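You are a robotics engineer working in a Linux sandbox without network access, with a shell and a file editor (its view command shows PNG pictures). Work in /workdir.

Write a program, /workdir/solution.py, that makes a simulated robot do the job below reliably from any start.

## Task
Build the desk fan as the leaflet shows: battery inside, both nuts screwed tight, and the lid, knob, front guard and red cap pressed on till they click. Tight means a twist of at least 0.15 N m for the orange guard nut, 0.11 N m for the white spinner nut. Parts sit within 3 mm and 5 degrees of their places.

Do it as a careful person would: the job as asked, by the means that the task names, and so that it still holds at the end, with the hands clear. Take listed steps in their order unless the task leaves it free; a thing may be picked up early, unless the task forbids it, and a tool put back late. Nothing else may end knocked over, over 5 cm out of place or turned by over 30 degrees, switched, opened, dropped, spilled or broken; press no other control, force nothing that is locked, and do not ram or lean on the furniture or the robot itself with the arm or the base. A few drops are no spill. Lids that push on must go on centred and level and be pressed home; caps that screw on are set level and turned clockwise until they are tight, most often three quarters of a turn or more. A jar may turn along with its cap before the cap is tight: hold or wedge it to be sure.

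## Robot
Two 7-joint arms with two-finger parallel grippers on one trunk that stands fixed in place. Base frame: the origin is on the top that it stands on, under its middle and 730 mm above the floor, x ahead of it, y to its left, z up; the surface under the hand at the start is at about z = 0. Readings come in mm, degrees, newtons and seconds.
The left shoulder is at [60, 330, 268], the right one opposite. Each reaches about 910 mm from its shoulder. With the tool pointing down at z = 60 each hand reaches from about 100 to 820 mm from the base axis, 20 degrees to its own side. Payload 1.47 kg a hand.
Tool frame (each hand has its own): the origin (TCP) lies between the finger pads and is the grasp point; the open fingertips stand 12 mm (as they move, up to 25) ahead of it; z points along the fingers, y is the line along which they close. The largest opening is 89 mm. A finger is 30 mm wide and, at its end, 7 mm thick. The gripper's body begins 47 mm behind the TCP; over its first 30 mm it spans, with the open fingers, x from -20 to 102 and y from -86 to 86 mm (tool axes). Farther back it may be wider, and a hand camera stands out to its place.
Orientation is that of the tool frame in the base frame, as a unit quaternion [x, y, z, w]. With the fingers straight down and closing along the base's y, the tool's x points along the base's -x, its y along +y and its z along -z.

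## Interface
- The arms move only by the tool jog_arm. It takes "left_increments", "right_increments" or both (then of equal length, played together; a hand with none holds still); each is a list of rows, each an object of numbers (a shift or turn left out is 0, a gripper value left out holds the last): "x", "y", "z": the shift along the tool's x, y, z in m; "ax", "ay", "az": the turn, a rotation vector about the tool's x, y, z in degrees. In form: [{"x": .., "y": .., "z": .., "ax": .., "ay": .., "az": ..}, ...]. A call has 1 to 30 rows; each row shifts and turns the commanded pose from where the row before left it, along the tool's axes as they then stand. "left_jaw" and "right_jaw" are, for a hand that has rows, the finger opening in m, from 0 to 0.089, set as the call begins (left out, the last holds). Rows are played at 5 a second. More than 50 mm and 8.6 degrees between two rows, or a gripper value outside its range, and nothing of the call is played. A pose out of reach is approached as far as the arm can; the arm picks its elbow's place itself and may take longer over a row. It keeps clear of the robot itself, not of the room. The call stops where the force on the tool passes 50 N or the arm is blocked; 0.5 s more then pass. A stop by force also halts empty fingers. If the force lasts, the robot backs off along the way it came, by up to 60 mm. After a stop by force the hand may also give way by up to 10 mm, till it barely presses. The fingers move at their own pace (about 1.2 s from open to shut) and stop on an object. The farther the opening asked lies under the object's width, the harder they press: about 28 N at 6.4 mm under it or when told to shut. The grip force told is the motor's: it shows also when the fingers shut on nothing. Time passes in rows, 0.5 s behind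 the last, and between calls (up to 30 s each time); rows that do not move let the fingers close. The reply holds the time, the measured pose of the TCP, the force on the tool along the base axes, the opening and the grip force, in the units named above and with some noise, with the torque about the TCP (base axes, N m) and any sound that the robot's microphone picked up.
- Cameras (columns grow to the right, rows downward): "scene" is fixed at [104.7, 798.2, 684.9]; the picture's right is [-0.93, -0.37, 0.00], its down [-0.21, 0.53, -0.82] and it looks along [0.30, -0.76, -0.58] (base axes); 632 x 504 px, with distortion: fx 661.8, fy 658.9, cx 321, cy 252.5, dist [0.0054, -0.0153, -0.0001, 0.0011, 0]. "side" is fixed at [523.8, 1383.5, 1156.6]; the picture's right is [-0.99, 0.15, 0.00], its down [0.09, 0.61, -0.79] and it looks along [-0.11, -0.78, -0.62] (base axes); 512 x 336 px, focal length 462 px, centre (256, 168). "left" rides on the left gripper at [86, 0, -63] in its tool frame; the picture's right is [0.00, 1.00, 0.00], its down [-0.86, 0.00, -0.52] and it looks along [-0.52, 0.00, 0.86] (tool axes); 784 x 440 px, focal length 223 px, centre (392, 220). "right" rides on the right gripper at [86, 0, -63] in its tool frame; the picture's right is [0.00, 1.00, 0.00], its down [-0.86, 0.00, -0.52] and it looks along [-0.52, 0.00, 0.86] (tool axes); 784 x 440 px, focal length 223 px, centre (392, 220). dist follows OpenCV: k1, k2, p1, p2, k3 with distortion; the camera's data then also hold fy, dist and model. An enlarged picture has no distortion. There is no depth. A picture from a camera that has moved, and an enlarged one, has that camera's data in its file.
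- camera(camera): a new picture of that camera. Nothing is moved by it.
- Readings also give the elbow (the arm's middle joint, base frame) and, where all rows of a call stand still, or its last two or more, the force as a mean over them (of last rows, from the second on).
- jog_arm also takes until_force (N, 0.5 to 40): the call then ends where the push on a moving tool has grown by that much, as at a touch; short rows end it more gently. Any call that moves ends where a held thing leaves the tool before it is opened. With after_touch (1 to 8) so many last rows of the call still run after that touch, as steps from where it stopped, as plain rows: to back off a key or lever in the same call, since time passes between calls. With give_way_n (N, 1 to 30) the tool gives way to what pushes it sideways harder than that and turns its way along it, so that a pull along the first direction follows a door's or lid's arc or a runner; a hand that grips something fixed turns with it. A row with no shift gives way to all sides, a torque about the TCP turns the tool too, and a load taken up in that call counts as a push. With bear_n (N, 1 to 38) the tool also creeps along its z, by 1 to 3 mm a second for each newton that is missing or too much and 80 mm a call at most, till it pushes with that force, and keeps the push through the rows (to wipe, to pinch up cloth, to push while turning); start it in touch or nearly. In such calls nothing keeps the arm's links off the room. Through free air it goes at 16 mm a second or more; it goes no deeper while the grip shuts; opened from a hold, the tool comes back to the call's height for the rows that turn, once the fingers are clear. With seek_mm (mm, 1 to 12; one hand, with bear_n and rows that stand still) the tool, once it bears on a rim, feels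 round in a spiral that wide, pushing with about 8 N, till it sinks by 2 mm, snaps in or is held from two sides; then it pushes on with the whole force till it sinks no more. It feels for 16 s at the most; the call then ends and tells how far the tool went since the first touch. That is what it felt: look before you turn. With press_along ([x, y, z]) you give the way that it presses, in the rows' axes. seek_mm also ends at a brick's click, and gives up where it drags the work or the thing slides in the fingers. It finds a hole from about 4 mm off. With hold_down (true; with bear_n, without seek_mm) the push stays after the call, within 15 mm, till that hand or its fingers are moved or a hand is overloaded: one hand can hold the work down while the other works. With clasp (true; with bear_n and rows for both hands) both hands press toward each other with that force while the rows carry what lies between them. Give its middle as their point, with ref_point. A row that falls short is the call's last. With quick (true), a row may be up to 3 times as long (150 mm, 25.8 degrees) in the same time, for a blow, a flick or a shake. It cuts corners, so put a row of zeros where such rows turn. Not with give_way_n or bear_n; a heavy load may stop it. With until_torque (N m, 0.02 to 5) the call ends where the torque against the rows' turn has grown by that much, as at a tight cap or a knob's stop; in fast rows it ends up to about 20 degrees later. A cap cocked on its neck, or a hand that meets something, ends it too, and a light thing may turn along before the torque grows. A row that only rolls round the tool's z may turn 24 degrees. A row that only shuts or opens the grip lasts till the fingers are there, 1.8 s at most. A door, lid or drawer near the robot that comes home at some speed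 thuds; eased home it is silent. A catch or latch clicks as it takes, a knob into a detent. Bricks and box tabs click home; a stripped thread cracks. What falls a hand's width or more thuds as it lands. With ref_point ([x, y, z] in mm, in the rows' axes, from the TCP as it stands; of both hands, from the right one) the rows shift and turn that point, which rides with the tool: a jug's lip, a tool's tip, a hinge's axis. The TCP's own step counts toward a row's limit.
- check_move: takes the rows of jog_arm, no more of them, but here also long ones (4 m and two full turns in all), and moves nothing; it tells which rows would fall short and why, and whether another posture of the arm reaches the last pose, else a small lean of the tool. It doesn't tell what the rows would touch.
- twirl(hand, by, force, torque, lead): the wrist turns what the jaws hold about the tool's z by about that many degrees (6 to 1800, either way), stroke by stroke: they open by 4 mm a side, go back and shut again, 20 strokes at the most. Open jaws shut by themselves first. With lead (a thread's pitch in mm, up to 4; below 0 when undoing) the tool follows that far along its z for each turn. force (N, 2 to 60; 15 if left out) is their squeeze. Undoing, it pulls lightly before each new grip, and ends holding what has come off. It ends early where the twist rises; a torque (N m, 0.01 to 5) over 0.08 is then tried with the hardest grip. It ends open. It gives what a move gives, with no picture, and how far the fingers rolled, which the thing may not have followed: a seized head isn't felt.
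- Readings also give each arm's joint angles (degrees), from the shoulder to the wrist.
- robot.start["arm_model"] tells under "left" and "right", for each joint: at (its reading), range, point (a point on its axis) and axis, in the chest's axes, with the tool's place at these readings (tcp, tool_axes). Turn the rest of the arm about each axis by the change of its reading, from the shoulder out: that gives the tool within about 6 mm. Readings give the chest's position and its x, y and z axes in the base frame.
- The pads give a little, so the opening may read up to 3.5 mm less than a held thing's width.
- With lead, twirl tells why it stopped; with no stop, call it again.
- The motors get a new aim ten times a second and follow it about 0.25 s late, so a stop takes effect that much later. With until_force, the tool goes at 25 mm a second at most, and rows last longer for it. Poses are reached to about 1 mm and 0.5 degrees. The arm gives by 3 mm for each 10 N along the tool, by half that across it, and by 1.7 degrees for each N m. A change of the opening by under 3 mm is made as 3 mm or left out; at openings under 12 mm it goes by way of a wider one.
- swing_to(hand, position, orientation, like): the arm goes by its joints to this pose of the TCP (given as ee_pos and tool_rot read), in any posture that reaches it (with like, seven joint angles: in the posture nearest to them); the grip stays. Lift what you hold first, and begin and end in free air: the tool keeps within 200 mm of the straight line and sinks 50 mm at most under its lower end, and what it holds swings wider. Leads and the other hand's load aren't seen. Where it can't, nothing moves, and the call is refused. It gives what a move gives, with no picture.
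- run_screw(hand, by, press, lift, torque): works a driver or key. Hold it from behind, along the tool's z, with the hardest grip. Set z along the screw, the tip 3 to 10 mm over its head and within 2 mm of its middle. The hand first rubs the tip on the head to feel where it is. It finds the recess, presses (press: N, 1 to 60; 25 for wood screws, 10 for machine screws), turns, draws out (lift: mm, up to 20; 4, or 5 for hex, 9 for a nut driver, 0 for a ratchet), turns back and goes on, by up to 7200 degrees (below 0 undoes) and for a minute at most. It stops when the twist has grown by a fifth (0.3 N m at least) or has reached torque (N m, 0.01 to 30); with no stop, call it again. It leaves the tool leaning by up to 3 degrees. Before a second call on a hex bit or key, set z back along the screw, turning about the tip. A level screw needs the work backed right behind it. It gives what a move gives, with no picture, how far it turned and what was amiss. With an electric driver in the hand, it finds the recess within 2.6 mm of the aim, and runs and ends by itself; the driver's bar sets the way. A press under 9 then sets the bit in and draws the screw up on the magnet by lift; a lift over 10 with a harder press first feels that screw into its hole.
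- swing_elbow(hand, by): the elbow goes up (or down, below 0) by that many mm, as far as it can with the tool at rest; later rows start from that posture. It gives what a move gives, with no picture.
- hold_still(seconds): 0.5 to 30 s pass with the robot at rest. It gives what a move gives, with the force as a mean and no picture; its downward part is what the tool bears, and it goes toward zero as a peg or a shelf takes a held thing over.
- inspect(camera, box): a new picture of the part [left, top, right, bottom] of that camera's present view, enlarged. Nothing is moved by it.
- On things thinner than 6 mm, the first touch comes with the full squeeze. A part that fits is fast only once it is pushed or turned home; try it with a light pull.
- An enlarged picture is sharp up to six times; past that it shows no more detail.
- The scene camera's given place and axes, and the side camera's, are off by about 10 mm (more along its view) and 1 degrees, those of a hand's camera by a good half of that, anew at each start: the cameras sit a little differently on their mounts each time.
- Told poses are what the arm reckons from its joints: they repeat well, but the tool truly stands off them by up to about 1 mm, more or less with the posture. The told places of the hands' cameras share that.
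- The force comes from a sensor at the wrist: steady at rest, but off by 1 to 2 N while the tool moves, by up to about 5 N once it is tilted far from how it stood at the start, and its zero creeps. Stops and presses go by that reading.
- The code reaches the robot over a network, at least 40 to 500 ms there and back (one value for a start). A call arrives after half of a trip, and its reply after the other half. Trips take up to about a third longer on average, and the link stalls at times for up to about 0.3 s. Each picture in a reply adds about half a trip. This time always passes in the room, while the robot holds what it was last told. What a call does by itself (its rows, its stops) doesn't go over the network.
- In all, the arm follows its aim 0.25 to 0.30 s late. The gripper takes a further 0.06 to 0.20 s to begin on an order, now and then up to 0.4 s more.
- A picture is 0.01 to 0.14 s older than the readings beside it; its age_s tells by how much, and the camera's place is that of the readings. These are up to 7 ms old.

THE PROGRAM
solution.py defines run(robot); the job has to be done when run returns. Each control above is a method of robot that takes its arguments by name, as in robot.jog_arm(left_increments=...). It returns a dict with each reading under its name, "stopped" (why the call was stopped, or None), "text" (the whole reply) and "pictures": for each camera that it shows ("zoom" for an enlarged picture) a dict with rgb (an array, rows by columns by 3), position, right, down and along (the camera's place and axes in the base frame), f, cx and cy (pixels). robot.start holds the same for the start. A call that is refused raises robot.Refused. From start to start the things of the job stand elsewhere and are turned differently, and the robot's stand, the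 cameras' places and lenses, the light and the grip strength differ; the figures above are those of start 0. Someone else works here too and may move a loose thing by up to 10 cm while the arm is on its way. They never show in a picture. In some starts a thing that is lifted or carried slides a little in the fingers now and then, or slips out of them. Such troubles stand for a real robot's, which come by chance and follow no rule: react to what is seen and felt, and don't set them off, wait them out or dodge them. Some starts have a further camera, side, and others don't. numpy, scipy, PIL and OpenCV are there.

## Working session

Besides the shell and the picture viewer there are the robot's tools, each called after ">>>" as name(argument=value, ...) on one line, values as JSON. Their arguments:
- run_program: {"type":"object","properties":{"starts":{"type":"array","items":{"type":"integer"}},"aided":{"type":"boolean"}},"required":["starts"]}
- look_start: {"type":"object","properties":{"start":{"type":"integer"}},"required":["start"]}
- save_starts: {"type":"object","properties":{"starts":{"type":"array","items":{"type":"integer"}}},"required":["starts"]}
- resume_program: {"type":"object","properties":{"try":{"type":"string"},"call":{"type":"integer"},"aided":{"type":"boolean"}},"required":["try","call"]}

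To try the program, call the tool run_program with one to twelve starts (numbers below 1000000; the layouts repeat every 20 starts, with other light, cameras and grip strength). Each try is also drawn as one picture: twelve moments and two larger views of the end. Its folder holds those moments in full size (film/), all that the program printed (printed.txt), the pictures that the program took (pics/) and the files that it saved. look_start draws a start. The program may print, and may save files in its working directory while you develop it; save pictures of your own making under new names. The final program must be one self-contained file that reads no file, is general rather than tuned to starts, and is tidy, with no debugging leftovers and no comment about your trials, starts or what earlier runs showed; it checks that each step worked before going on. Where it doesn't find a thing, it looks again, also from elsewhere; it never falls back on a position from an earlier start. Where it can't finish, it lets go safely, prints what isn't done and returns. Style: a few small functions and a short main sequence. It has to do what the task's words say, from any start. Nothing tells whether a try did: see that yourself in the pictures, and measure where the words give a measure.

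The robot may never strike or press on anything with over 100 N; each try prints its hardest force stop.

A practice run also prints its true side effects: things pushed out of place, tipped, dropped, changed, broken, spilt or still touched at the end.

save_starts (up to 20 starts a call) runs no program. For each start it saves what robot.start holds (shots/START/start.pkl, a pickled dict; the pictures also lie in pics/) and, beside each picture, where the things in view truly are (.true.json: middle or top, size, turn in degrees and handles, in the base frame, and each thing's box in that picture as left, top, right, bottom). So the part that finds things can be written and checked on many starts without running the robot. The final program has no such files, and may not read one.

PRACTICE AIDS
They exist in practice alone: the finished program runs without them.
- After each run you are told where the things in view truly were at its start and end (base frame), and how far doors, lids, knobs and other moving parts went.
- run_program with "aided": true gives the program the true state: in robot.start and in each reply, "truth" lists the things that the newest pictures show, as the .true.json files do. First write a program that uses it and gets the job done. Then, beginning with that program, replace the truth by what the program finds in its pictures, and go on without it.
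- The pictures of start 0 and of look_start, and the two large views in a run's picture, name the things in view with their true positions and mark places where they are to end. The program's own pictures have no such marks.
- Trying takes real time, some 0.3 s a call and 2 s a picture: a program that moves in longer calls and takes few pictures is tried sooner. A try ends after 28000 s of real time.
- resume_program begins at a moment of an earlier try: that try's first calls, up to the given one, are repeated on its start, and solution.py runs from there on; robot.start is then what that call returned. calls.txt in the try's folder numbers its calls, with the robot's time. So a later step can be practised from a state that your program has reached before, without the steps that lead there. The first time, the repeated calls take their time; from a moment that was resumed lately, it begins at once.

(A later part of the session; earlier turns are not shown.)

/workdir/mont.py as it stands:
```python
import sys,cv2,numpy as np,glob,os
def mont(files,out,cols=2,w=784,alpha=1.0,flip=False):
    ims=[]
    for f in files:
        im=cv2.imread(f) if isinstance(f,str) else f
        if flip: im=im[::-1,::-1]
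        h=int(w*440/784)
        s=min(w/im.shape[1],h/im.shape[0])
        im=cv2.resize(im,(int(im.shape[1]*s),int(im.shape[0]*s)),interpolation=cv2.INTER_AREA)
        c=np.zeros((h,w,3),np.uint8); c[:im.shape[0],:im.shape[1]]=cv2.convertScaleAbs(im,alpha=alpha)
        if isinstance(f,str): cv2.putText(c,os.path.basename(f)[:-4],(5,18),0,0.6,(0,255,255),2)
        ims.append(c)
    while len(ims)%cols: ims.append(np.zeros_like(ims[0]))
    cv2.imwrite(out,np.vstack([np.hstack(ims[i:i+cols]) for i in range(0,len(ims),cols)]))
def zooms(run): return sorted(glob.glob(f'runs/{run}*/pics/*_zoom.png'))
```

View /workdir/v/b.png

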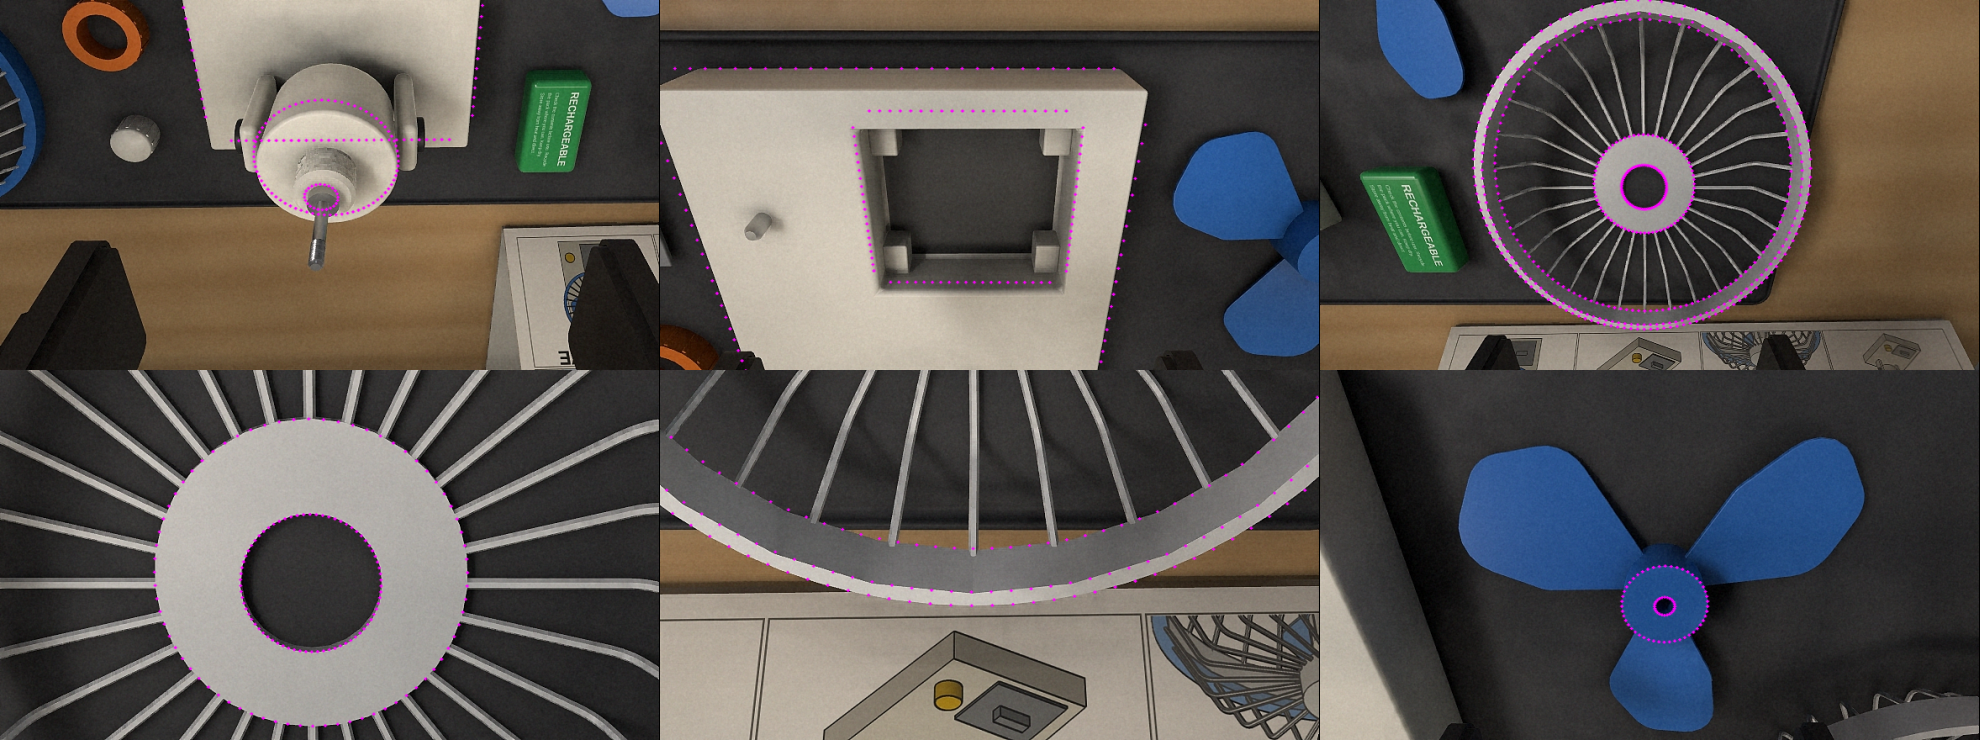

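View /workdir/v/a.png

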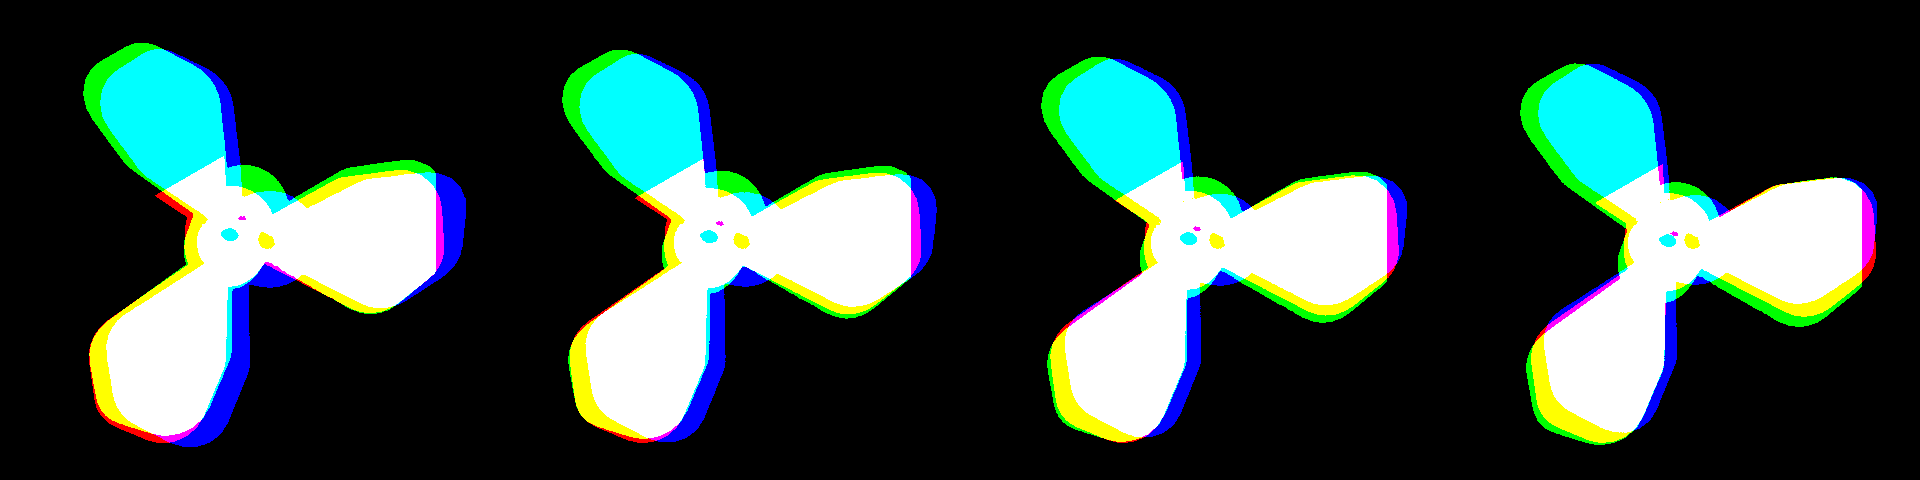

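```bash
cd /workdir; mkdir -p src; cat > src/a_core.py <<'EOF'
import cv2
import numpy as np
from scipy.optimize import least_squares
from scipy.spatial.transform import Rotation

SHOULDER = {'left': np.array([60., 330.]), 'right': np.array([60., -330.])}
DOWN = np.diag([-1., 1., -1., 1.])
CAMERA_IN_TOOL = np.array([86., 0., -63.])
TRAVEL_Z = 275.


def frame(xyz=(0, 0, 0), yaw=0., tilt=(0, 0)):
    T = np.eye(4)
    T[:3, :3] = (Rotation.from_rotvec([*tilt, 0], degrees=True) * Rotation.from_euler('z', yaw, degrees=True)).as_matrix()
    T[:3, 3] = xyz
    return T


def apply(T, points):
    return np.asarray(points, float) @ T[:3, :3].T + T[:3, 3]


def yaw_of(T):
    return np.degrees(np.arctan2(T[1, 0] - T[0, 1], T[0, 0] + T[1, 1]))


def wrap(angle, period=360.):
    return (angle + period / 2) % period - period / 2


def tool(xyz, yaw):
    return frame(xyz, yaw) @ DOWN


class Hand:
    def __init__(self, robot, side):
        self.robot, self.side = robot, side
        self.sounds = []
        self.read(robot.start)
        pic = robot.start['pictures'][side]
        told = np.eye(4)
        told[:3] = np.c_[pic['right'], pic['down'], pic['along'], pic['position']]
        self.mount = np.linalg.inv(self.pose) @ told
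        self.lens = pic['f'], pic['cx'], pic['cy']
        self.fix = np.eye(4)

    def read(self, reply):
        self.reply = reply
        self.pose = frame(reply[self.side + '_ee_pos'])
        self.pose[:3, :3] = Rotation.from_quat(reply[self.side + '_tool_rot']).as_matrix()
        self.width = reply[self.side + '_grip_width']
        self.force = np.array(reply[self.side + '_wrist_force'])
        self.joints = reply[self.side + '_joint angles']
        return reply

    @property
    def xyz(self):
        return self.pose[:3, 3].copy()

    @property
    def yaw(self):
        return yaw_of(self.pose @ DOWN)

    def heading(self, xyz):
        d = np.asarray(xyz[:2]) - SHOULDER[self.side]
        return np.degrees(np.arctan2(d[1], d[0]))

    def wrist(self, xyz, yaw):
        """Wrist turn from the middle of its range, counter-clockwise from above."""
        return wrap(yaw - self.heading(xyz) - 180)

    def jog(self, rows, jaw=None, **options):
        if jaw is not None:
            options[self.side + '_jaw'] = float(np.clip(jaw, 0, 89)) / 1000
        options[self.side + '_increments'] = rows
        return self.read(self.robot.jog_arm(**options))

    def move(self, goal, step=45., jaw=None, **options):
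        joint = self.joints[6] if self.side == 'left' else -self.joints[6]
        now = joint + wrap(self.wrist(self.xyz, self.yaw) - joint)
        turn = self.wrist(goal[:3, 3], yaw_of(goal @ DOWN)) - now + self.heading(goal[:3, 3]) - self.heading(self.xyz)
        lean = Rotation.from_matrix((frame(yaw=-turn) @ goal @ np.linalg.inv(self.pose))[:3, :3]).as_rotvec(degrees=True)
        shift = goal[:3, 3] - self.xyz
        n = int(np.ceil(max(np.linalg.norm(shift) / step, (abs(turn) + np.linalg.norm(lean)) / 8.3, 1)))
        start = Rotation.from_matrix(self.pose[:3, :3])
        path = [Rotation.from_euler('z', turn * s, degrees=True) * Rotation.from_rotvec(lean * s, degrees=True) * start
                for s in np.linspace(0, 1, n + 1)]
        rows = [dict(zip(('x', 'y', 'z', 'ax', 'ay', 'az'),
                         map(float, [*a.inv().apply(shift / n / 1000), *(a.inv() * b).as_rotvec(degrees=True)])))
                for a, b in zip(path, path[1:])]
        for i in range(0, n, 30):
            reply = self.jog(rows[i:i + 30], jaw, **options)
            if reply['stopped']:
                break
        return reply

    def look(self, points=None, margin=1.15):
        f, cx, cy = self.lens
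        box = np.array([0, 0, 2 * cx, 2 * cy])
        if points is not None:
            q = apply(np.linalg.inv(self.pose @ self.mount @ self.fix), points)
            uv = np.clip(q[:, :2] / np.maximum(q[:, 2:], 1) * f + [cx, cy], 0, box[2:])
            half = np.clip(margin * np.max(np.ptp(uv, axis=0) / box[2:]), 1 / 6, 1) * box[2:] / 2
            middle = np.clip((uv.min(0) + uv.max(0)) / 2, half, box[2:] - half)
            box = np.r_[middle - half, middle + half]
        return self.robot.inspect(camera=self.side, box=[int(round(b)) for b in box])['pictures']['zoom']
EOF
cat src/a_core.py > solution.py; cat >> solution.py <<'EOF'

def run(robot):
    H = {s: Hand(robot, s) for s in ('left', 'right')}
    T = {t['name']: t for t in robot.start['truth']}
    c = np.array(T['desk fan base']['centre'], float)
    def st(h, tag):
        print(h.side, tag, h.xyz, round(h.yaw, 1), round(h.wrist(h.xyz, h.yaw)), h.joints, h.reply[h.side + '_elbow'], h.reply['stopped'])
    R = H['right']
    R.move(tool([300, -400, 290], -90)); st(R, 'park')
    for s, sg in (('left', 1), ('right', -1)):
        h = H[s]
        h.move(tool([340, 40 * sg, 300], 0)); st(h, 'survey')
        p = h.look()
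        for w in (-105, 0, 105):
            yaw = h.heading(c) + 180 + w * sg
            t = tool([0, 0, 0], yaw)
            t[:3, 3] = [c[0], c[1], 0] - apply(t, [56, 0, -TRAVEL_Z * -1]) * [1, 1, 1]
            t[2, 3] = TRAVEL_Z
            h.move(t); st(h, 'cal')
            p = h.look(c * [1, 1, 0] + np.array([[x, y, 37] for x in (-108, 108) for y in (-78, 78)] + [[68, 0, 140]]))
            told = np.eye(4); told[:3] = np.c_[p['right'], p['down'], p['along'], p['position']]
            print('   mount', (np.linalg.inv(h.pose) @ told)[:3, 3].round(2), h.mount[:3, 3].round(2))
            if w == 105: h.look()
        h.move(tool([300, 400 * sg, 290], -90 * sg)); st(h, 'park')
        h.look()
EOF
```

```text
(no output)
```

>>> run_program(starts=[0,1,3,4,5,8,13,16], aided=true)

```text
start 0: the program ran to its end; ended at 32 s after 23 calls; force stops 0; side effects: none; picture: runs/005_start0/film.png
truly, at the start (base frame, mm): desk fan base middle [334.0, -50.0, 85.0], turned -90.0 degrees; green battery pack middle [439.0, 85.0, 14.0], turned 0.0 degrees; white rear guard middle [418.0, 232.0, 24.0], turned -90.0 degrees; blue fan blade middle [290.0, 111.0, 15.0], turned -120.0 degrees; grey battery lid middle [274.0, -202.0, 14.0], turned -90.0 degrees; yellow speed knob middle [264.0, -290.0, 13.0], turned -90.0 degrees; orange guard nut middle [374.0, -185.0, 11.0], turned -90.0 degrees; white spinner nut middle [449.0, -185.0, 15.0], turned -90.0 degrees; blue rimmed front guard middle [416.0, -332.0, 33.0], turned -90.0 degrees; red centre cap middle [264.0, -360.0, 13.0], turned -90.0 degrees; black parts tray middle [364.0, -50.0, 4.0], turned -90.0 degrees; fan leaflet middle [632.0, 278.0, 133.0], turned -89.0 degrees
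truly, at the end (base frame, mm): desk fan base middle [334.0, -50.0, 85.0], turned -90.0 degrees; green battery pack middle [439.0, 85.0, 14.0], turned 0.0 degrees; white rear guard middle [418.0, 232.0, 24.0], turned -90.0 degrees; blue fan blade middle [290.0, 111.0, 15.0], turned -120.0 degrees; grey battery lid middle [274.0, -202.0, 14.0], turned -90.0 degrees; yellow speed knob middle [264.0, -290.0, 13.0], turned -90.0 degrees; orange guard nut middle [374.0, -185.0, 11.0], turned -90.0 degrees; white spinner nut middle [449.0, -185.0, 15.0], turned -90.0 degrees; blue rimmed front guard middle [416.0, -332.0, 33.0], turned -90.0 degrees; red centre cap middle [264.0, -360.0, 13.0], turned -90.0 degrees; fan leaflet middle [632.0, 278.0, 133.0], turned -89.0 degrees
right park [ 299.8 -400.3  289.4] -90.0 106 [25.8, -54.7, -27.3, 143.4, -22.1, 87.9, -80.1] [-120.0, -444.1, 475.8] None
left survey [339.2  40.7 300.6] 0.1 -134 [42.7, -15.0, 3.0, 120.6, 0.7, 74.2, -134.5] [40.2, 345.1, 565.0] None
left cal [387.2 -31.1 274.6] 20.8 -111 [42.2, 2.2, 5.8, 106.6, -0.3, 71.6, -111.1] [103.1, 284.1, 559.0] None
   mount [ 85.56   0.72 -62.85] [ 84.87   0.7  -63.77]
left cal [301.2  -3.9 274.5] 125.6 0 [39.3, -13.2, 13.6, 122.8, 3.2, 69.7, -3.0] [39.2, 332.0, 565.1] None
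   mount [ 86.11  -1.44 -63.36] [ 84.87   0.7  -63.77]
left cal [297.8 -93.8 273.6] -128.9 112 [36.7, 1.9, 24.4, 107.4, -0.7, 70.9, 112.3] [92.9, 278.0, 559.1] None
   mount [ 87.64   0.55 -63.86] [ 84.87   0.7  -63.77]
left park [303.2 399.5 291.2] -90.2 74 [11.1, -48.6, -18.4, 143.3, -13.8, 84.3, 90.0] [-119.9, 382.0, 499.1] None
right survey [340.2 -39.1 299.6] -0.1 134 [69.9, -15.7, -21.0, 120.2, -5.8, 74.7, -128.7] [67.1, -366.3, 562.8] None
right cal [382.5 -79.1 275. ] -29.7 112 [62.6, -14.3, -22.4, 122.9, -5.6, 70.5, -107.6] [66.0, -362.1, 564.2] None
   mount [ 86.08  -0.9  -62.98] [ 86.6  -1.  -62.7]
right cal [295.1 -89.5 274.9] -134.4 0 [48.0, -28.0, -2.0, 135.7, -0.9, 72.0, 0.8] [0.1, -399.1, 551.0] None
   mount [ 85.16   0.16 -62.4 ] [ 86.6  -1.  -62.7]
right cal [305.3  -1.7 275.1] 120.8 -112 [33.9, -13.2, 17.5, 122.3, 4.3, 70.8, 108.7] [36.2, -327.0, 565.1] None
   mount [ 86.56   0.45 -62.84] [ 86.6  -1.  -62.7]
right park [ 300.2 -400.7  288.9] 90.0 -74 [11.3, -49.9, -18.9, 144.2, -14.4, 84.1, 90.4] [-125.0, -384.0, 495.1] None

start 1: the program ran to its end; ended at 41 s after 24 calls; force stops 0; side effects: none; picture: runs/005_start1/film.png
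truly, at the start (base frame, mm): desk fan base middle [331.0, -102.0, 85.0], turned -90.0 degrees; green battery pack middle [437.0, 33.0, 14.0], turned 0.0 degrees; white rear guard middle [415.0, 180.0, 24.0], turned -90.0 degrees; blue fan blade middle [287.0, 58.0, 15.0], turned -120.0 degrees; grey battery lid middle [272.0, -254.0, 14.0], turned -90.0 degrees; yellow speed knob middle [262.0, -342.0, 13.0], turned -90.0 degrees; orange guard nut middle [372.0, -237.0, 11.0], turned -90.0 degrees; white spinner nut middle [447.0, -237.0, 15.0], turned -90.0 degrees; blue rimmed front guard middle [414.0, -384.0, 33.0], turned -90.0 degrees; red centre cap middle [262.0, -412.0, 13.0], turned -90.0 degrees; fan leaflet middle [628.0, 214.0, 133.0], turned -89.0 degrees; black parts tray middle [362.0, -102.0, 4.0], turned -90.0 degrees
truly, at the end (base frame, mm): desk fan base middle [331.0, -102.0, 85.0], turned -90.0 degrees; green battery pack middle [437.0, 33.0, 14.0], turned 0.0 degrees; white rear guard middle [415.0, 180.0, 24.0], turned -90.0 degrees; blue fan blade middle [287.0, 58.0, 15.0], turned -120.0 degrees; grey battery lid middle [272.0, -254.0, 14.0], turned -90.0 degrees; yellow speed knob middle [262.0, -342.0, 13.0], turned -90.0 degrees; orange guard nut middle [372.0, -237.0, 11.0], turned -90.0 degrees; white spinner nut middle [447.0, -237.0, 15.0], turned -90.0 degrees; blue rimmed front guard middle [414.0, -384.0, 33.0], turned -90.0 degrees; red centre cap middle [262.0, -412.0, 13.0], turned -90.0 degrees; black parts tray middle [362.0, -102.0, 4.0], turned -90.0 degrees; fan leaflet middle [628.0, 214.0, 133.0], turned -89.0 degrees
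right park [ 301.1 -399.9  290.2] -90.0 106 [18.9, -51.7, -23.2, 143.5, -18.3, 85.9, -84.6] [-122.1, -414.0, 488.0] None
left survey [339.9  40.7 299.8] 0.0 -134 [20.7, -16.3, 22.2, 120.6, 6.2, 74.5, -139.5] [19.9, 324.2, 562.8] None
left cal [384.5 -85.4 275.3] 17.1 -111 [25.1, 11.3, 29.8, 96.8, -5.7, 73.8, -106.8] [141.1, 263.1, 546.0] None
   mount [ 87.    -0.16 -63.51] [ 87.2  -0.2 -63.5]
left cal [301.8 -55.5 274.6] 121.8 0 [27.7, -5.2, 29.0, 114.4, 2.9, 69.8, -2.5] [64.9, 299.0, 564.0] None
   mount [ 86.     0.4  -64.05] [ 87.2  -0.2 -63.5]
left cal [ 293.1 -143.   275. ] -132.7 111 [36.0, 11.3, 30.7, 97.1, -5.9, 73.5, 115.3] [126.0, 249.1, 547.2] None
   mount [ 85.13  -0.64 -63.52] [ 87.2  -0.2 -63.5]
left park [298.9 400.8 289.4] -90.0 73 [5.6, -48.9, -15.1, 144.5, -11.3, 83.3, 86.8] [-124.9, 362.1, 499.1] None
right survey [339.4 -39.6 302. ] -0.3 134 [59.6, -15.2, -11.9, 120.2, -3.1, 74.6, -130.8] [55.1, -359.1, 564.0] None
right cal [ 377.8 -134.5  274.5] -34.6 114 [48.9, -20.9, -15.1, 129.3, -5.4, 71.1, -108.9] [33.0, -382.1, 559.9] None
   mount [ 85.8    0.75 -62.67] [ 85.4   0.2 -62.6]
right cal [ 287.5 -137.7  274.6] -140.3 0 [31.3, -36.3, 7.2, 141.1, 4.1, 74.8, -3.6] [-56.1, -393.0, 534.8] None
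   mount [ 87.28  -0.13 -62.73] [ 85.4   0.2 -62.6]
right cal [307.2 -51.3 274.5] 115.4 -113 [8.8, -24.5, 33.6, 128.7, 14.0, 73.0, 100.3] [-25.1, -314.0, 552.8] None
   mount [ 85.82  -0.98 -62.63] [ 85.4   0.2 -62.6]
right park [ 299.7 -399.4  289. ] 89.8 -74 [-9.3, -46.6, -5.0, 144.6, -3.3, 82.0, 77.9] [-116.0, -305.8, 507.1] None

start 3: the program ran to its end; ended at 42 s after 23 calls; force stops 0; side effects: none; picture: runs/005_start3/film.png
truly, at the start (base frame, mm): desk fan base middle [337.0, -8.0, 85.0], turned -90.0 degrees; green battery pack middle [442.0, 128.0, 14.0], turned 0.0 degrees; white rear guard middle [421.0, 275.0, 24.0], turned -90.0 degrees; blue fan blade middle [293.0, 153.0, 15.0], turned -120.0 degrees; grey battery lid middle [278.0, -160.0, 14.0], turned -90.0 degrees; yellow speed knob middle [268.0, -248.0, 13.0], turned -90.0 degrees; orange guard nut middle [378.0, -143.0, 11.0], turned -90.0 degrees; white spinner nut middle [473.0, -139.0, 15.0], turned -60.0 degrees; blue rimmed front guard middle [420.0, -289.0, 33.0], turned -90.0 degrees; red centre cap middle [269.0, -318.0, 13.0], turned -90.0 degrees; black parts tray middle [368.0, -8.0, 4.0], turned -90.0 degrees; fan leaflet middle [631.0, 310.0, 133.0], turned -90.0 degrees
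truly, at the end (base frame, mm): desk fan base middle [337.0, -8.0, 85.0], turned -90.0 degrees; green battery pack middle [442.0, 128.0, 14.0], turned 0.0 degrees; white rear guard middle [421.0, 275.0, 24.0], turned -90.0 degrees; blue fan blade middle [293.0, 153.0, 15.0], turned -120.0 degrees; grey battery lid middle [278.0, -160.0, 14.0], turned -90.0 degrees; yellow speed knob middle [268.0, -248.0, 13.0], turned -90.0 degrees; orange guard nut middle [378.0, -143.0, 11.0], turned -90.0 degrees; white spinner nut middle [473.0, -139.0, 15.0], turned -60.0 degrees; blue rimmed front guard middle [420.0, -289.0, 33.0], turned -90.0 degrees; red centre cap middle [269.0, -318.0, 13.0], turned -90.0 degrees; fan leaflet middle [631.0, 310.0, 133.0], turned -90.0 degrees
right park [ 299.1 -400.4  289.6] -90.0 106 [32.8, -57.8, -31.0, 142.9, -25.8, 90.6, -75.3] [-112.9, -474.0, 462.1] None
left survey [339.6  39.9 299.2] 0.0 -134 [57.8, -14.9, -10.3, 120.4, -2.8, 74.4, -131.4] [54.1, 356.9, 564.0] None
left cal [388.1  15.  275.6] 24.2 -112 [54.5, -4.3, -10.4, 113.7, -0.6, 70.7, -111.4] [85.0, 311.0, 563.9] None
   mount [ 85.9   -1.11 -63.6 ] [ 85.5  -0.9 -63.9]
left cal [301.6  35.3 274.4] 129.3 0 [48.8, -18.9, 1.7, 128.4, 0.4, 70.1, -0.3] [28.9, 363.2, 561.9] None
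   mount [ 8.706e+01  4.000e-02 -6.363e+01] [ 85.5  -0.9 -63.9]
left cal [304.7 -53.7 276.1] -125.4 112 [39.9, -4.6, 16.9, 114.0, 1.6, 70.3, 110.8] [70.2, 301.1, 563.9] None
   mount [ 86.35   1.16 -63.63] [ 85.5  -0.9 -63.9]
left park [302.4 399.4 290.1] -90.4 74 [15.0, -50.2, -20.8, 143.6, -16.1, 84.9, 92.4] [-122.0, 397.8, 493.0] None
right survey [340.8 -39.5 299.3] 0.3 134 [79.1, -16.6, -29.0, 119.9, -8.1, 75.1, -127.1] [78.0, -374.0, 562.0] None
right cal [387.6 -32.7 275.2] -26.1 112 [74.4, -8.0, -30.1, 116.7, -4.7, 70.1, -107.8] [86.0, -333.0, 565.3] None
   mount [ 87.62  -0.56 -62.49] [ 87.27   0.33 -62.67]
right cal [300.5 -50.7 275.4] -130.5 0 [65.6, -21.8, -14.2, 130.0, -5.3, 71.3, 4.6] [46.1, -391.9, 559.1] None
   mount [ 86.21  -0.73 -62.31] [ 87.27   0.33 -62.67]
right cal [305.5  38.2 275. ] 123.9 -112 [53.9, -6.6, 2.3, 116.4, 0.3, 70.3, 112.0] [69.0, -313.9, 565.0] None
   mount [ 85.09   0.58 -62.62] [ 87.27   0.33 -62.67]
right park [ 300.8 -400.9  289.3] 90.3 -73 [27.7, -55.4, -28.7, 143.2, -23.1, 88.3, 100.7] [-118.9, -451.9, 472.1] None

start 4: the program ran to its end; ended at 40 s after 23 calls; force stops 0; side effects: none; picture: runs/005_start4/film.png
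truly, at the start (base frame, mm): desk fan base middle [282.0, -2.0, 85.0], turned -90.0 degrees; green battery pack middle [438.0, 94.0, 14.0], turned 84.0 degrees; white rear guard middle [367.0, 280.0, 24.0], turned -90.0 degrees; blue fan blade middle [239.0, 158.0, 15.0], turned -120.0 degrees; grey battery lid middle [223.0, -154.0, 14.0], turned -90.0 degrees; yellow speed knob middle [213.0, -242.0, 13.0], turned -90.0 degrees; orange guard nut middle [323.0, -137.0, 11.0], turned -90.0 degrees; white spinner nut middle [398.0, -137.0, 15.0], turned -90.0 degrees; blue rimmed front guard middle [365.0, -284.0, 33.0], turned -90.0 degrees; red centre cap middle [213.0, -312.0, 13.0], turned -90.0 degrees; black parts tray middle [313.0, -2.0, 4.0], turned -90.0 degrees; fan leaflet middle [576.0, 365.0, 133.0], turned -90.0 degrees
truly, at the end (base frame, mm): desk fan base middle [282.0, -2.0, 85.0], turned -90.0 degrees; green battery pack middle [438.0, 94.0, 14.0], turned 84.0 degrees; white rear guard middle [367.0, 280.0, 24.0], turned -90.0 degrees; blue fan blade middle [239.0, 158.0, 15.0], turned -120.0 degrees; grey battery lid middle [223.0, -154.0, 14.0], turned -90.0 degrees; yellow speed knob middle [213.0, -242.0, 13.0], turned -90.0 degrees; orange guard nut middle [323.0, -137.0, 11.0], turned -90.0 degrees; white spinner nut middle [398.0, -137.0, 15.0], turned -90.0 degrees; blue rimmed front guard middle [365.0, -284.0, 33.0], turned -90.0 degrees; red centre cap middle [213.0, -312.0, 13.0], turned -90.0 degrees; fan leaflet middle [576.0, 365.0, 133.0], turned -90.0 degrees
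right park [ 300.3 -399.9  289.5] -90.1 106 [20.6, -52.3, -24.5, 143.5, -19.0, 86.4, -83.7] [-122.1, -421.9, 484.9] None
left survey [339.6  40.  299.8] 0.0 -134 [52.7, -14.8, -5.8, 120.4, -1.7, 74.4, -132.5] [50.1, 352.0, 564.9] None
left cal [335.8  16.  274.5] 18.9 -112 [51.4, -11.6, -2.6, 121.6, -0.4, 69.8, -112.1] [57.0, 336.9, 565.9] None
   mount [ 86.2    0.95 -63.95] [ 86.1   0.7 -63.4]
left cal [250.4  44.8 275.7] 123.8 0 [38.9, -27.3, 14.7, 134.1, 6.7, 72.5, -6.2] [-18.1, 376.0, 552.0] None
   mount [ 85.78   0.09 -63.41] [ 86.1   0.7 -63.4]
left cal [245.  -44.5 275.5] -131.3 112 [23.0, -14.3, 36.7, 120.9, 9.3, 71.2, 104.5] [19.1, 313.1, 562.1] None
   mount [ 86.82  -0.12 -63.53] [ 86.1   0.7 -63.4]
left park [299.6 400.5 289.4] -90.0 74 [-1.0, -47.6, -10.9, 144.5, -7.7, 82.5, 82.7] [-121.9, 337.0, 504.0] None
right survey [338.9 -40.4 299.6] 0.0 134 [61.6, -15.5, -13.6, 120.8, -4.0, 74.2, -130.4] [57.0, -362.0, 564.1] None
right cal [335.  -20.4 274.8] -19.0 113 [60.0, -12.3, -10.8, 121.9, -2.0, 70.3, -110.9] [63.0, -345.0, 564.9] None
   mount [ 85.16  -1.08 -62.2 ] [ 85.3   -0.82 -62.1 ]
right cal [250.5 -47.8 274.6] -124.1 0 [48.5, -26.8, 6.3, 134.5, 2.9, 72.3, -2.7] [-1.0, -390.0, 553.2] None
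   mount [ 85.4    0.76 -62.03] [ 85.3   -0.82 -62.1 ]
right cal [245.   40.6 274.8] 131.0 -113 [34.6, -13.5, 26.4, 121.8, 6.0, 70.6, 107.3] [28.1, -324.1, 564.0] None
   mount [ 86.65  -0.15 -62.04] [ 85.3   -0.82 -62.1 ]
right park [ 299.9 -401.   287.5] 90.1 -73 [7.6, -49.2, -16.8, 144.6, -12.3, 83.3, 87.7] [-125.0, -370.0, 498.0] None

start 5: the program ran to its end; ended at 33 s after 23 calls; force stops 0; side effects: none; picture: runs/005_start5/film.png
truly, at the start (base frame, mm): desk fan base middle [285.0, -70.0, 85.0], turned -91.0 degrees; green battery pack middle [392.0, 64.0, 14.0], turned -1.0 degrees; white rear guard middle [373.0, 212.0, 24.0], turned -91.0 degrees; blue fan blade middle [243.0, 92.0, 15.0], turned -121.0 degrees; grey battery lid middle [224.0, -221.0, 14.0], turned -91.0 degrees; yellow speed knob middle [213.0, -309.0, 13.0], turned -91.0 degrees; orange guard nut middle [324.0, -205.0, 11.0], turned -91.0 degrees; white spinner nut middle [399.0, -206.0, 15.0], turned -91.0 degrees; blue rimmed front guard middle [365.0, -352.0, 33.0], turned -91.0 degrees; red centre cap middle [213.0, -379.0, 13.0], turned -91.0 degrees; black parts tray middle [316.0, -70.0, 4.0], turned -91.0 degrees; fan leaflet middle [581.0, 260.0, 133.0], turned -90.0 degrees; mailer leaflet middle [563.0, -130.0, 783.0], turned -90.0 degrees
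truly, at the end (base frame, mm): desk fan base middle [285.0, -70.0, 85.0], turned -91.0 degrees; green battery pack middle [392.0, 64.0, 14.0], turned -1.0 degrees; white rear guard middle [373.0, 212.0, 24.0], turned -91.0 degrees; blue fan blade middle [243.0, 92.0, 15.0], turned -121.0 degrees; grey battery lid middle [224.0, -221.0, 14.0], turned -91.0 degrees; yellow speed knob middle [213.0, -309.0, 13.0], turned -91.0 degrees; orange guard nut middle [324.0, -205.0, 11.0], turned -91.0 degrees; white spinner nut middle [399.0, -206.0, 15.0], turned -91.0 degrees; blue rimmed front guard middle [365.0, -352.0, 33.0], turned -91.0 degrees; red centre cap middle [213.0, -379.0, 13.0], turned -91.0 degrees; fan leaflet middle [581.0, 260.0, 133.0], turned -90.0 degrees; black parts tray middle [316.0, -70.0, 4.0], turned -91.0 degrees
right park [ 300.3 -399.9  289.6] -90.1 106 [29.0, -55.6, -29.1, 142.9, -23.5, 89.1, -78.0] [-116.0, -457.1, 471.8] None
left survey [340.7  39.4 299.8] 0.0 -134 [31.9, -14.9, 12.4, 120.1, 3.3, 74.5, -136.9] [31.8, 334.0, 563.9] None
left cal [339.2 -55.6 275.5] 14.5 -111 [34.4, -0.5, 19.7, 109.7, 0.1, 70.6, -111.5] [89.1, 289.0, 561.0] None
   mount [ 86.63   1.05 -63.53] [ 86.8   0.9 -63.5]
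left cal [257.4 -21.5 275.6] 119.1 0 [30.3, -16.2, 27.2, 123.8, 7.7, 70.9, -6.9] [16.1, 328.0, 561.9] None
   mount [ 8.525e+01 -4.000e-02 -6.359e+01] [ 86.8   0.9 -63.5]
left cal [ 244.8 -109.1  274.9] -135.3 112 [24.2, 0.2, 42.9, 109.0, 0.1, 71.2, 111.8] [81.0, 281.0, 561.0] None
   mount [ 86.18  -0.67 -63.42] [ 86.8   0.9 -63.5]
left park [300.9 400.3 289.6] -90.0 74 [-1.3, -47.3, -10.4, 144.4, -7.6, 82.3, 82.6] [-121.0, 335.9, 505.0] None
right survey [338.9 -39.5 298.6] 0.2 134 [73.4, -16.1, -23.7, 120.3, -7.1, 74.9, -127.8] [70.0, -368.8, 563.1] None
right cal [335.  -94.8 275.2] -26.2 113 [67.8, -24.8, -23.3, 131.1, -9.6, 72.1, -104.4] [49.1, -411.0, 554.1] None
   mount [ 8.518e+01  4.000e-02 -6.239e+01] [ 85.5   -0.28 -62.9 ]
right cal [ 248.7 -112.8  274.9] -131.0 0 [46.7, -37.9, 1.9, 142.2, 1.0, 75.9, -1.1] [-35.9, -429.0, 532.2] None
   mount [ 86.31   0.53 -62.5 ] [ 85.5   -0.28 -62.9 ]
right cal [253.4 -23.8 275.7] 124.5 -113 [25.1, -25.9, 27.3, 131.0, 12.4, 72.5, 101.8] [-27.9, -345.1, 552.1] None
   mount [ 86.98  -0.09 -62.17] [ 85.5   -0.28 -62.9 ]
right park [ 298.6 -399.8  289.8] 90.0 -74 [1.9, -48.0, -12.7, 144.3, -9.2, 83.2, 84.5] [-123.0, -348.0, 501.9] None

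start 8: the program ran to its end; ended at 36 s after 24 calls; force stops 0; side effects: none; picture: runs/005_start8/film.png
truly, at the start (base frame, mm): desk fan base middle [284.0, -100.0, 85.0], turned -90.0 degrees; green battery pack middle [389.0, 35.0, 14.0], turned 0.0 degrees; white rear guard middle [368.0, 182.0, 24.0], turned -90.0 degrees; blue fan blade middle [240.0, 61.0, 15.0], turned -120.0 degrees; grey battery lid middle [224.0, -252.0, 14.0], turned -90.0 degrees; yellow speed knob middle [214.0, -340.0, 13.0], turned -90.0 degrees; orange guard nut middle [324.0, -235.0, 11.0], turned -90.0 degrees; white spinner nut middle [399.0, -235.0, 15.0], turned -90.0 degrees; blue rimmed front guard middle [366.0, -382.0, 33.0], turned -90.0 degrees; red centre cap middle [229.0, -429.0, 13.0], turned 1.0 degrees; black parts tray middle [314.0, -100.0, 4.0], turned -90.0 degrees; fan leaflet middle [583.0, 220.0, 133.0], turned -91.0 degrees
truly, at the end (base frame, mm): desk fan base middle [284.0, -100.0, 85.0], turned -90.0 degrees; green battery pack middle [389.0, 35.0, 14.0], turned 0.0 degrees; white rear guard middle [368.0, 182.0, 24.0], turned -90.0 degrees; blue fan blade middle [240.0, 61.0, 15.0], turned -120.0 degrees; grey battery lid middle [224.0, -252.0, 14.0], turned -90.0 degrees; yellow speed knob middle [214.0, -340.0, 13.0], turned -90.0 degrees; orange guard nut middle [324.0, -235.0, 11.0], turned -90.0 degrees; white spinner nut middle [399.0, -235.0, 15.0], turned -90.0 degrees; blue rimmed front guard middle [366.0, -382.0, 33.0], turned -90.0 degrees; red centre cap middle [229.0, -429.0, 13.0], turned 1.0 degrees; fan leaflet middle [583.0, 220.0, 133.0], turned -91.0 degrees; black parts tray middle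 [314.0, -100.0, 4.0], turned -90.0 degrees
right park [ 300.1 -399.5  289.6] -89.5 107 [9.1, -49.4, -17.1, 144.3, -13.2, 83.8, -91.2] [-125.1, -375.0, 496.8] None
left survey [340.2  40.5 299.7] 0.0 -134 [35.9, -15.1, 8.9, 120.6, 2.4, 74.2, -136.2] [33.9, 338.9, 563.9] None
left cal [337.7 -88.7 275. ] 12.6 -111 [40.0, 5.2, 17.1, 103.3, -1.3, 72.0, -109.9] [108.9, 269.1, 555.0] None
   mount [ 86.66  -0.78 -63.71] [ 86.6  -1.1 -63.9]
left cal [258.6 -49.6 275.2] 117.6 0 [39.2, -10.1, 21.6, 119.2, 3.7, 70.2, -3.1] [45.1, 317.0, 564.9] None
   mount [ 87.36   0.68 -63.64] [ 86.6  -1.1 -63.9]
left cal [ 242.4 -138.   274.7] -137.4 111 [40.5, 5.6, 29.5, 103.3, -2.8, 71.9, 113.3] [100.1, 262.1, 555.1] None
   mount [ 85.47   1.   -63.5 ] [ 86.6  -1.1 -63.9]
left park [302.8 399.1 289.1] -90.2 74 [11.5, -49.2, -18.8, 143.9, -14.1, 83.9, 90.3] [-122.0, 384.1, 497.0] None
right survey [342.3 -41.4 301. ] -0.2 134 [48.3, -14.5, -2.5, 120.0, -0.4, 74.6, -133.8] [46.8, -348.2, 565.1] None
right cal [ 332.5 -127.2  275.2] -29.3 114 [40.6, -27.2, -3.2, 134.9, -1.7, 72.0, -112.4] [-4.0, -388.8, 553.0] None
   mount [ 86.41   0.37 -62.93] [ 86.3    1.03 -62.6 ]
right cal [ 244.9 -139.5  274.8] -134.2 0 [20.8, -46.0, 18.3, 144.9, 13.4, 79.7, -14.4] [-111.0, -377.1, 506.9] None
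   mount [ 86.78  -0.87 -62.61] [ 86.3    1.03 -62.6 ]
right cal [256.1 -51.5 274.5] 120.7 -114 [-9.6, -44.9, 48.1, 132.3, 31.8, 83.0, 83.5] [-113.0, -261.1, 499.9] None
   mount [ 84.93  -0.57 -62.5 ] [ 86.3    1.03 -62.6 ]
right park [ 299.6 -400.2  288.9] 89.8 -74 [-28.7, -47.1, 8.4, 144.5, 6.5, 82.4, 66.2] [-93.1, -237.3, 506.0] None

start 13: the program ran to its end; ended at 47 s after 24 calls; force stops 0; side effects: none; picture: runs/005_start13/film.png
truly, at the start (base frame, mm): desk fan base middle [334.0, -100.0, 85.0], turned -90.0 degrees; green battery pack middle [439.0, 35.0, 14.0], turned 0.0 degrees; white rear guard middle [418.0, 182.0, 24.0], turned -90.0 degrees; blue fan blade middle [290.0, 61.0, 15.0], turned -120.0 degrees; grey battery lid middle [274.0, -252.0, 14.0], turned -90.0 degrees; yellow speed knob middle [264.0, -340.0, 13.0], turned -90.0 degrees; orange guard nut middle [374.0, -235.0, 11.0], turned -90.0 degrees; white spinner nut middle [449.0, -235.0, 15.0], turned -90.0 degrees; blue rimmed front guard middle [416.0, -382.0, 33.0], turned -90.0 degrees; red centre cap middle [264.0, -410.0, 13.0], turned -90.0 degrees; black parts tray middle [364.0, -100.0, 4.0], turned -90.0 degrees
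truly, at the end (base frame, mm): desk fan base middle [334.0, -100.0, 85.0], turned -90.0 degrees; green battery pack middle [439.0, 35.0, 14.0], turned 0.0 degrees; white rear guard middle [418.0, 182.0, 24.0], turned -90.0 degrees; blue fan blade middle [290.0, 61.0, 15.0], turned -120.0 degrees; grey battery lid middle [274.0, -252.0, 14.0], turned -90.0 degrees; yellow speed knob middle [264.0, -340.0, 13.0], turned -90.0 degrees; orange guard nut middle [374.0, -235.0, 11.0], turned -90.0 degrees; white spinner nut middle [449.0, -235.0, 15.0], turned -90.0 degrees; blue rimmed front guard middle [416.0, -382.0, 33.0], turned -90.0 degrees; red centre cap middle [264.0, -410.0, 13.0], turned -90.0 degrees; black parts tray middle [364.0, -100.0, 4.0], turned -90.0 degrees; fan leaflet middle [631.0, 210.0, 133.0], turned -90.0 degrees
right park [ 299.8 -400.1  291.3] -90.0 106 [12.5, -50.2, -19.4, 143.8, -14.8, 84.8, -88.9] [-124.9, -389.1, 494.2] None
left survey [339.6  40.2 300.5] 0.0 -134 [41.2, -14.8, 4.3, 120.3, 1.2, 74.4, -135.0] [39.0, 342.9, 564.9] None
left cal [388.1 -82.2 275.2] 17.5 -111 [43.1, 9.7, 9.2, 97.4, -1.7, 73.0, -109.8] [128.1, 254.9, 548.2] None
   mount [ 85.55  -0.39 -63.47] [ 85.4  -0.4 -63.5]
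left cal [303.9 -53.4 274.6] 122.5 0 [46.0, -4.5, 11.2, 114.2, 0.8, 70.3, -0.6] [72.0, 303.0, 563.9] None
   mount [ 86.62  -0.48 -63.58] [ 85.4  -0.4 -63.5]
left cal [ 296.2 -141.6  274.9] -132.5 111 [50.6, 10.1, 14.0, 97.1, -2.4, 73.2, 112.6] [114.9, 243.1, 548.0] None
   mount [ 86.59   1.06 -63.59] [ 85.4  -0.4 -63.5]
left park [298.7 399.8 288.5] -89.7 74 [21.6, -53.0, -25.1, 143.7, -19.6, 86.8, 97.3] [-123.2, 426.0, 481.9] None
right survey [341.4 -40.1 299.4] -0.3 134 [52.0, -14.4, -5.4, 120.1, -1.6, 74.4, -132.4] [50.0, -350.9, 565.2] None
right cal [ 379.  -131.6  274.4] -34.6 114 [42.2, -20.1, -9.2, 129.1, -3.0, 70.6, -110.9] [26.9, -371.0, 560.9] None
   mount [ 86.51  -0.45 -62.88] [ 86.8   0.  -63. ]
right cal [ 291.6 -135.5  275.5] -140.2 0 [24.5, -35.8, 12.4, 140.1, 7.2, 75.2, -7.1] [-63.1, -373.0, 535.9] None
   mount [ 85.74  -0.46 -62.86] [ 86.8   0.  -63. ]
right cal [310.8 -48.9 275.6] 115.0 -113 [1.3, -26.3, 39.3, 128.1, 17.5, 73.6, 97.5] [-33.9, -299.1, 548.9] None
   mount [ 85.94   0.79 -62.87] [ 86.8   0.  -63. ]
right park [ 299.2 -400.7  291.5] 90.0 -74 [-15.7, -46.4, -0.4, 144.2, -0.5, 82.3, 74.1] [-110.1, -283.0, 508.2] None

start 16: the program ran to its end; ended at 35 s after 23 calls; force stops 0; side effects: none; picture: runs/005_start16/film.png
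truly, at the start (base frame, mm): desk fan base middle [284.0, 0.0, 85.0], turned -90.0 degrees; green battery pack middle [389.0, 135.0, 14.0], turned 0.0 degrees; white rear guard middle [368.0, 282.0, 24.0], turned -90.0 degrees; blue fan blade middle [240.0, 161.0, 15.0], turned -120.0 degrees; grey battery lid middle [224.0, -152.0, 14.0], turned -90.0 degrees; yellow speed knob middle [214.0, -240.0, 13.0], turned -90.0 degrees; orange guard nut middle [324.0, -135.0, 11.0], turned -90.0 degrees; white spinner nut middle [399.0, -135.0, 15.0], turned -90.0 degrees; blue rimmed front guard middle [366.0, -282.0, 33.0], turned -90.0 degrees; red centre cap middle [214.0, -310.0, 13.0], turned -90.0 degrees; black parts tray middle [314.0, 0.0, 4.0], turned -90.0 degrees
truly, at the end (base frame, mm): desk fan base middle [284.0, 0.0, 85.0], turned -90.0 degrees; green battery pack middle [389.0, 135.0, 14.0], turned 0.0 degrees; white rear guard middle [368.0, 282.0, 24.0], turned -90.0 degrees; blue fan blade middle [240.0, 161.0, 15.0], turned -120.0 degrees; grey battery lid middle [224.0, -152.0, 14.0], turned -90.0 degrees; yellow speed knob middle [214.0, -240.0, 13.0], turned -90.0 degrees; orange guard nut middle [324.0, -135.0, 11.0], turned -90.0 degrees; white spinner nut middle [399.0, -135.0, 15.0], turned -90.0 degrees; blue rimmed front guard middle [366.0, -282.0, 33.0], turned -90.0 degrees; red centre cap middle [214.0, -310.0, 13.0], turned -90.0 degrees; fan leaflet middle [581.0, 310.0, 133.0], turned -90.0 degrees
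right park [ 300.1 -399.7  290.2] -90.2 106 [24.9, -54.3, -26.9, 143.4, -21.4, 87.6, -80.6] [-121.1, -440.2, 477.0] None
left survey [340.3  40.1 299.7] -0.1 -134 [39.2, -14.6, 6.0, 120.2, 1.6, 74.5, -135.6] [38.2, 341.1, 565.0] None
left cal [336.4  18.  275.7] 19.2 -112 [38.1, -12.0, 9.5, 121.6, 2.1, 70.0, -114.1] [46.9, 328.9, 564.8] None
   mount [ 86.23  -0.88 -62.91] [ 86.1   -0.65 -63.5 ]
left cal [252.7  46.1 274.3] 124.5 0 [26.5, -29.2, 24.2, 134.1, 12.2, 73.3, -11.2] [-40.0, 356.0, 547.0] None
   mount [ 8.685e+01  1.000e-02 -6.342e+01] [ 86.1   -0.65 -63.5 ]
left cal [246.9 -41.7 275.3] -131.1 112 [3.7, -20.4, 52.3, 120.9, 16.8, 72.8, 98.0] [-14.9, 293.1, 554.0] None
   mount [ 85.74   0.61 -63.36] [ 86.1   -0.65 -63.5 ]
left park [300.9 399.2 289.5] -90.0 74 [-15.8, -46.6, -0.2, 144.7, 0.0, 81.6, 74.1] [-110.0, 281.9, 508.1] None
right survey [339.  -40.4 297.3] 0.3 134 [68.6, -15.4, -20.0, 120.4, -5.2, 74.8, -129.6] [65.9, -364.9, 564.1] None
right cal [336.8 -18.3 275.3] -19.2 112 [66.8, -12.3, -16.8, 121.6, -3.9, 70.1, -109.1] [69.1, -348.1, 565.0] None
   mount [ 86.72   0.68 -62.64] [ 86.52   0.65 -62.73]
right cal [252.1 -46.8 275.6] -124.5 0 [54.2, -26.2, 1.5, 134.1, 0.5, 72.4, -0.3] [11.0, -396.1, 554.1] None
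   mount [ 86.6   -0.79 -62.65] [ 86.52   0.65 -62.73]
right cal [247.5  43.1 275.5] 130.8 -113 [41.2, -12.3, 20.2, 121.3, 4.5, 70.3, 108.6] [37.1, -326.1, 565.0] None
   mount [ 85.69  -0.38 -62.6 ] [ 86.52   0.65 -62.73]
right park [ 303.5 -398.8  288. ] 90.3 -74 [14.4, -50.0, -20.6, 144.0, -15.7, 84.1, 92.1] [-121.9, -396.0, 493.9] None
```

```bash
cd /workdir; python3 -c "
from mont import *
z=zooms('005_start1/')
z=sorted(glob.glob('runs/005_start1/pics/*_zoom.png'))
z2=[sorted(glob.glob(f'runs/005_start{s}/pics/*_zoom.png'))[k] for s,k in ((3,0),(4,6),(8,0),(16,6))]
mont(z[:8]+z2,'v/a.png',cols=3,w=660)
"
```

```text
(no output)
```

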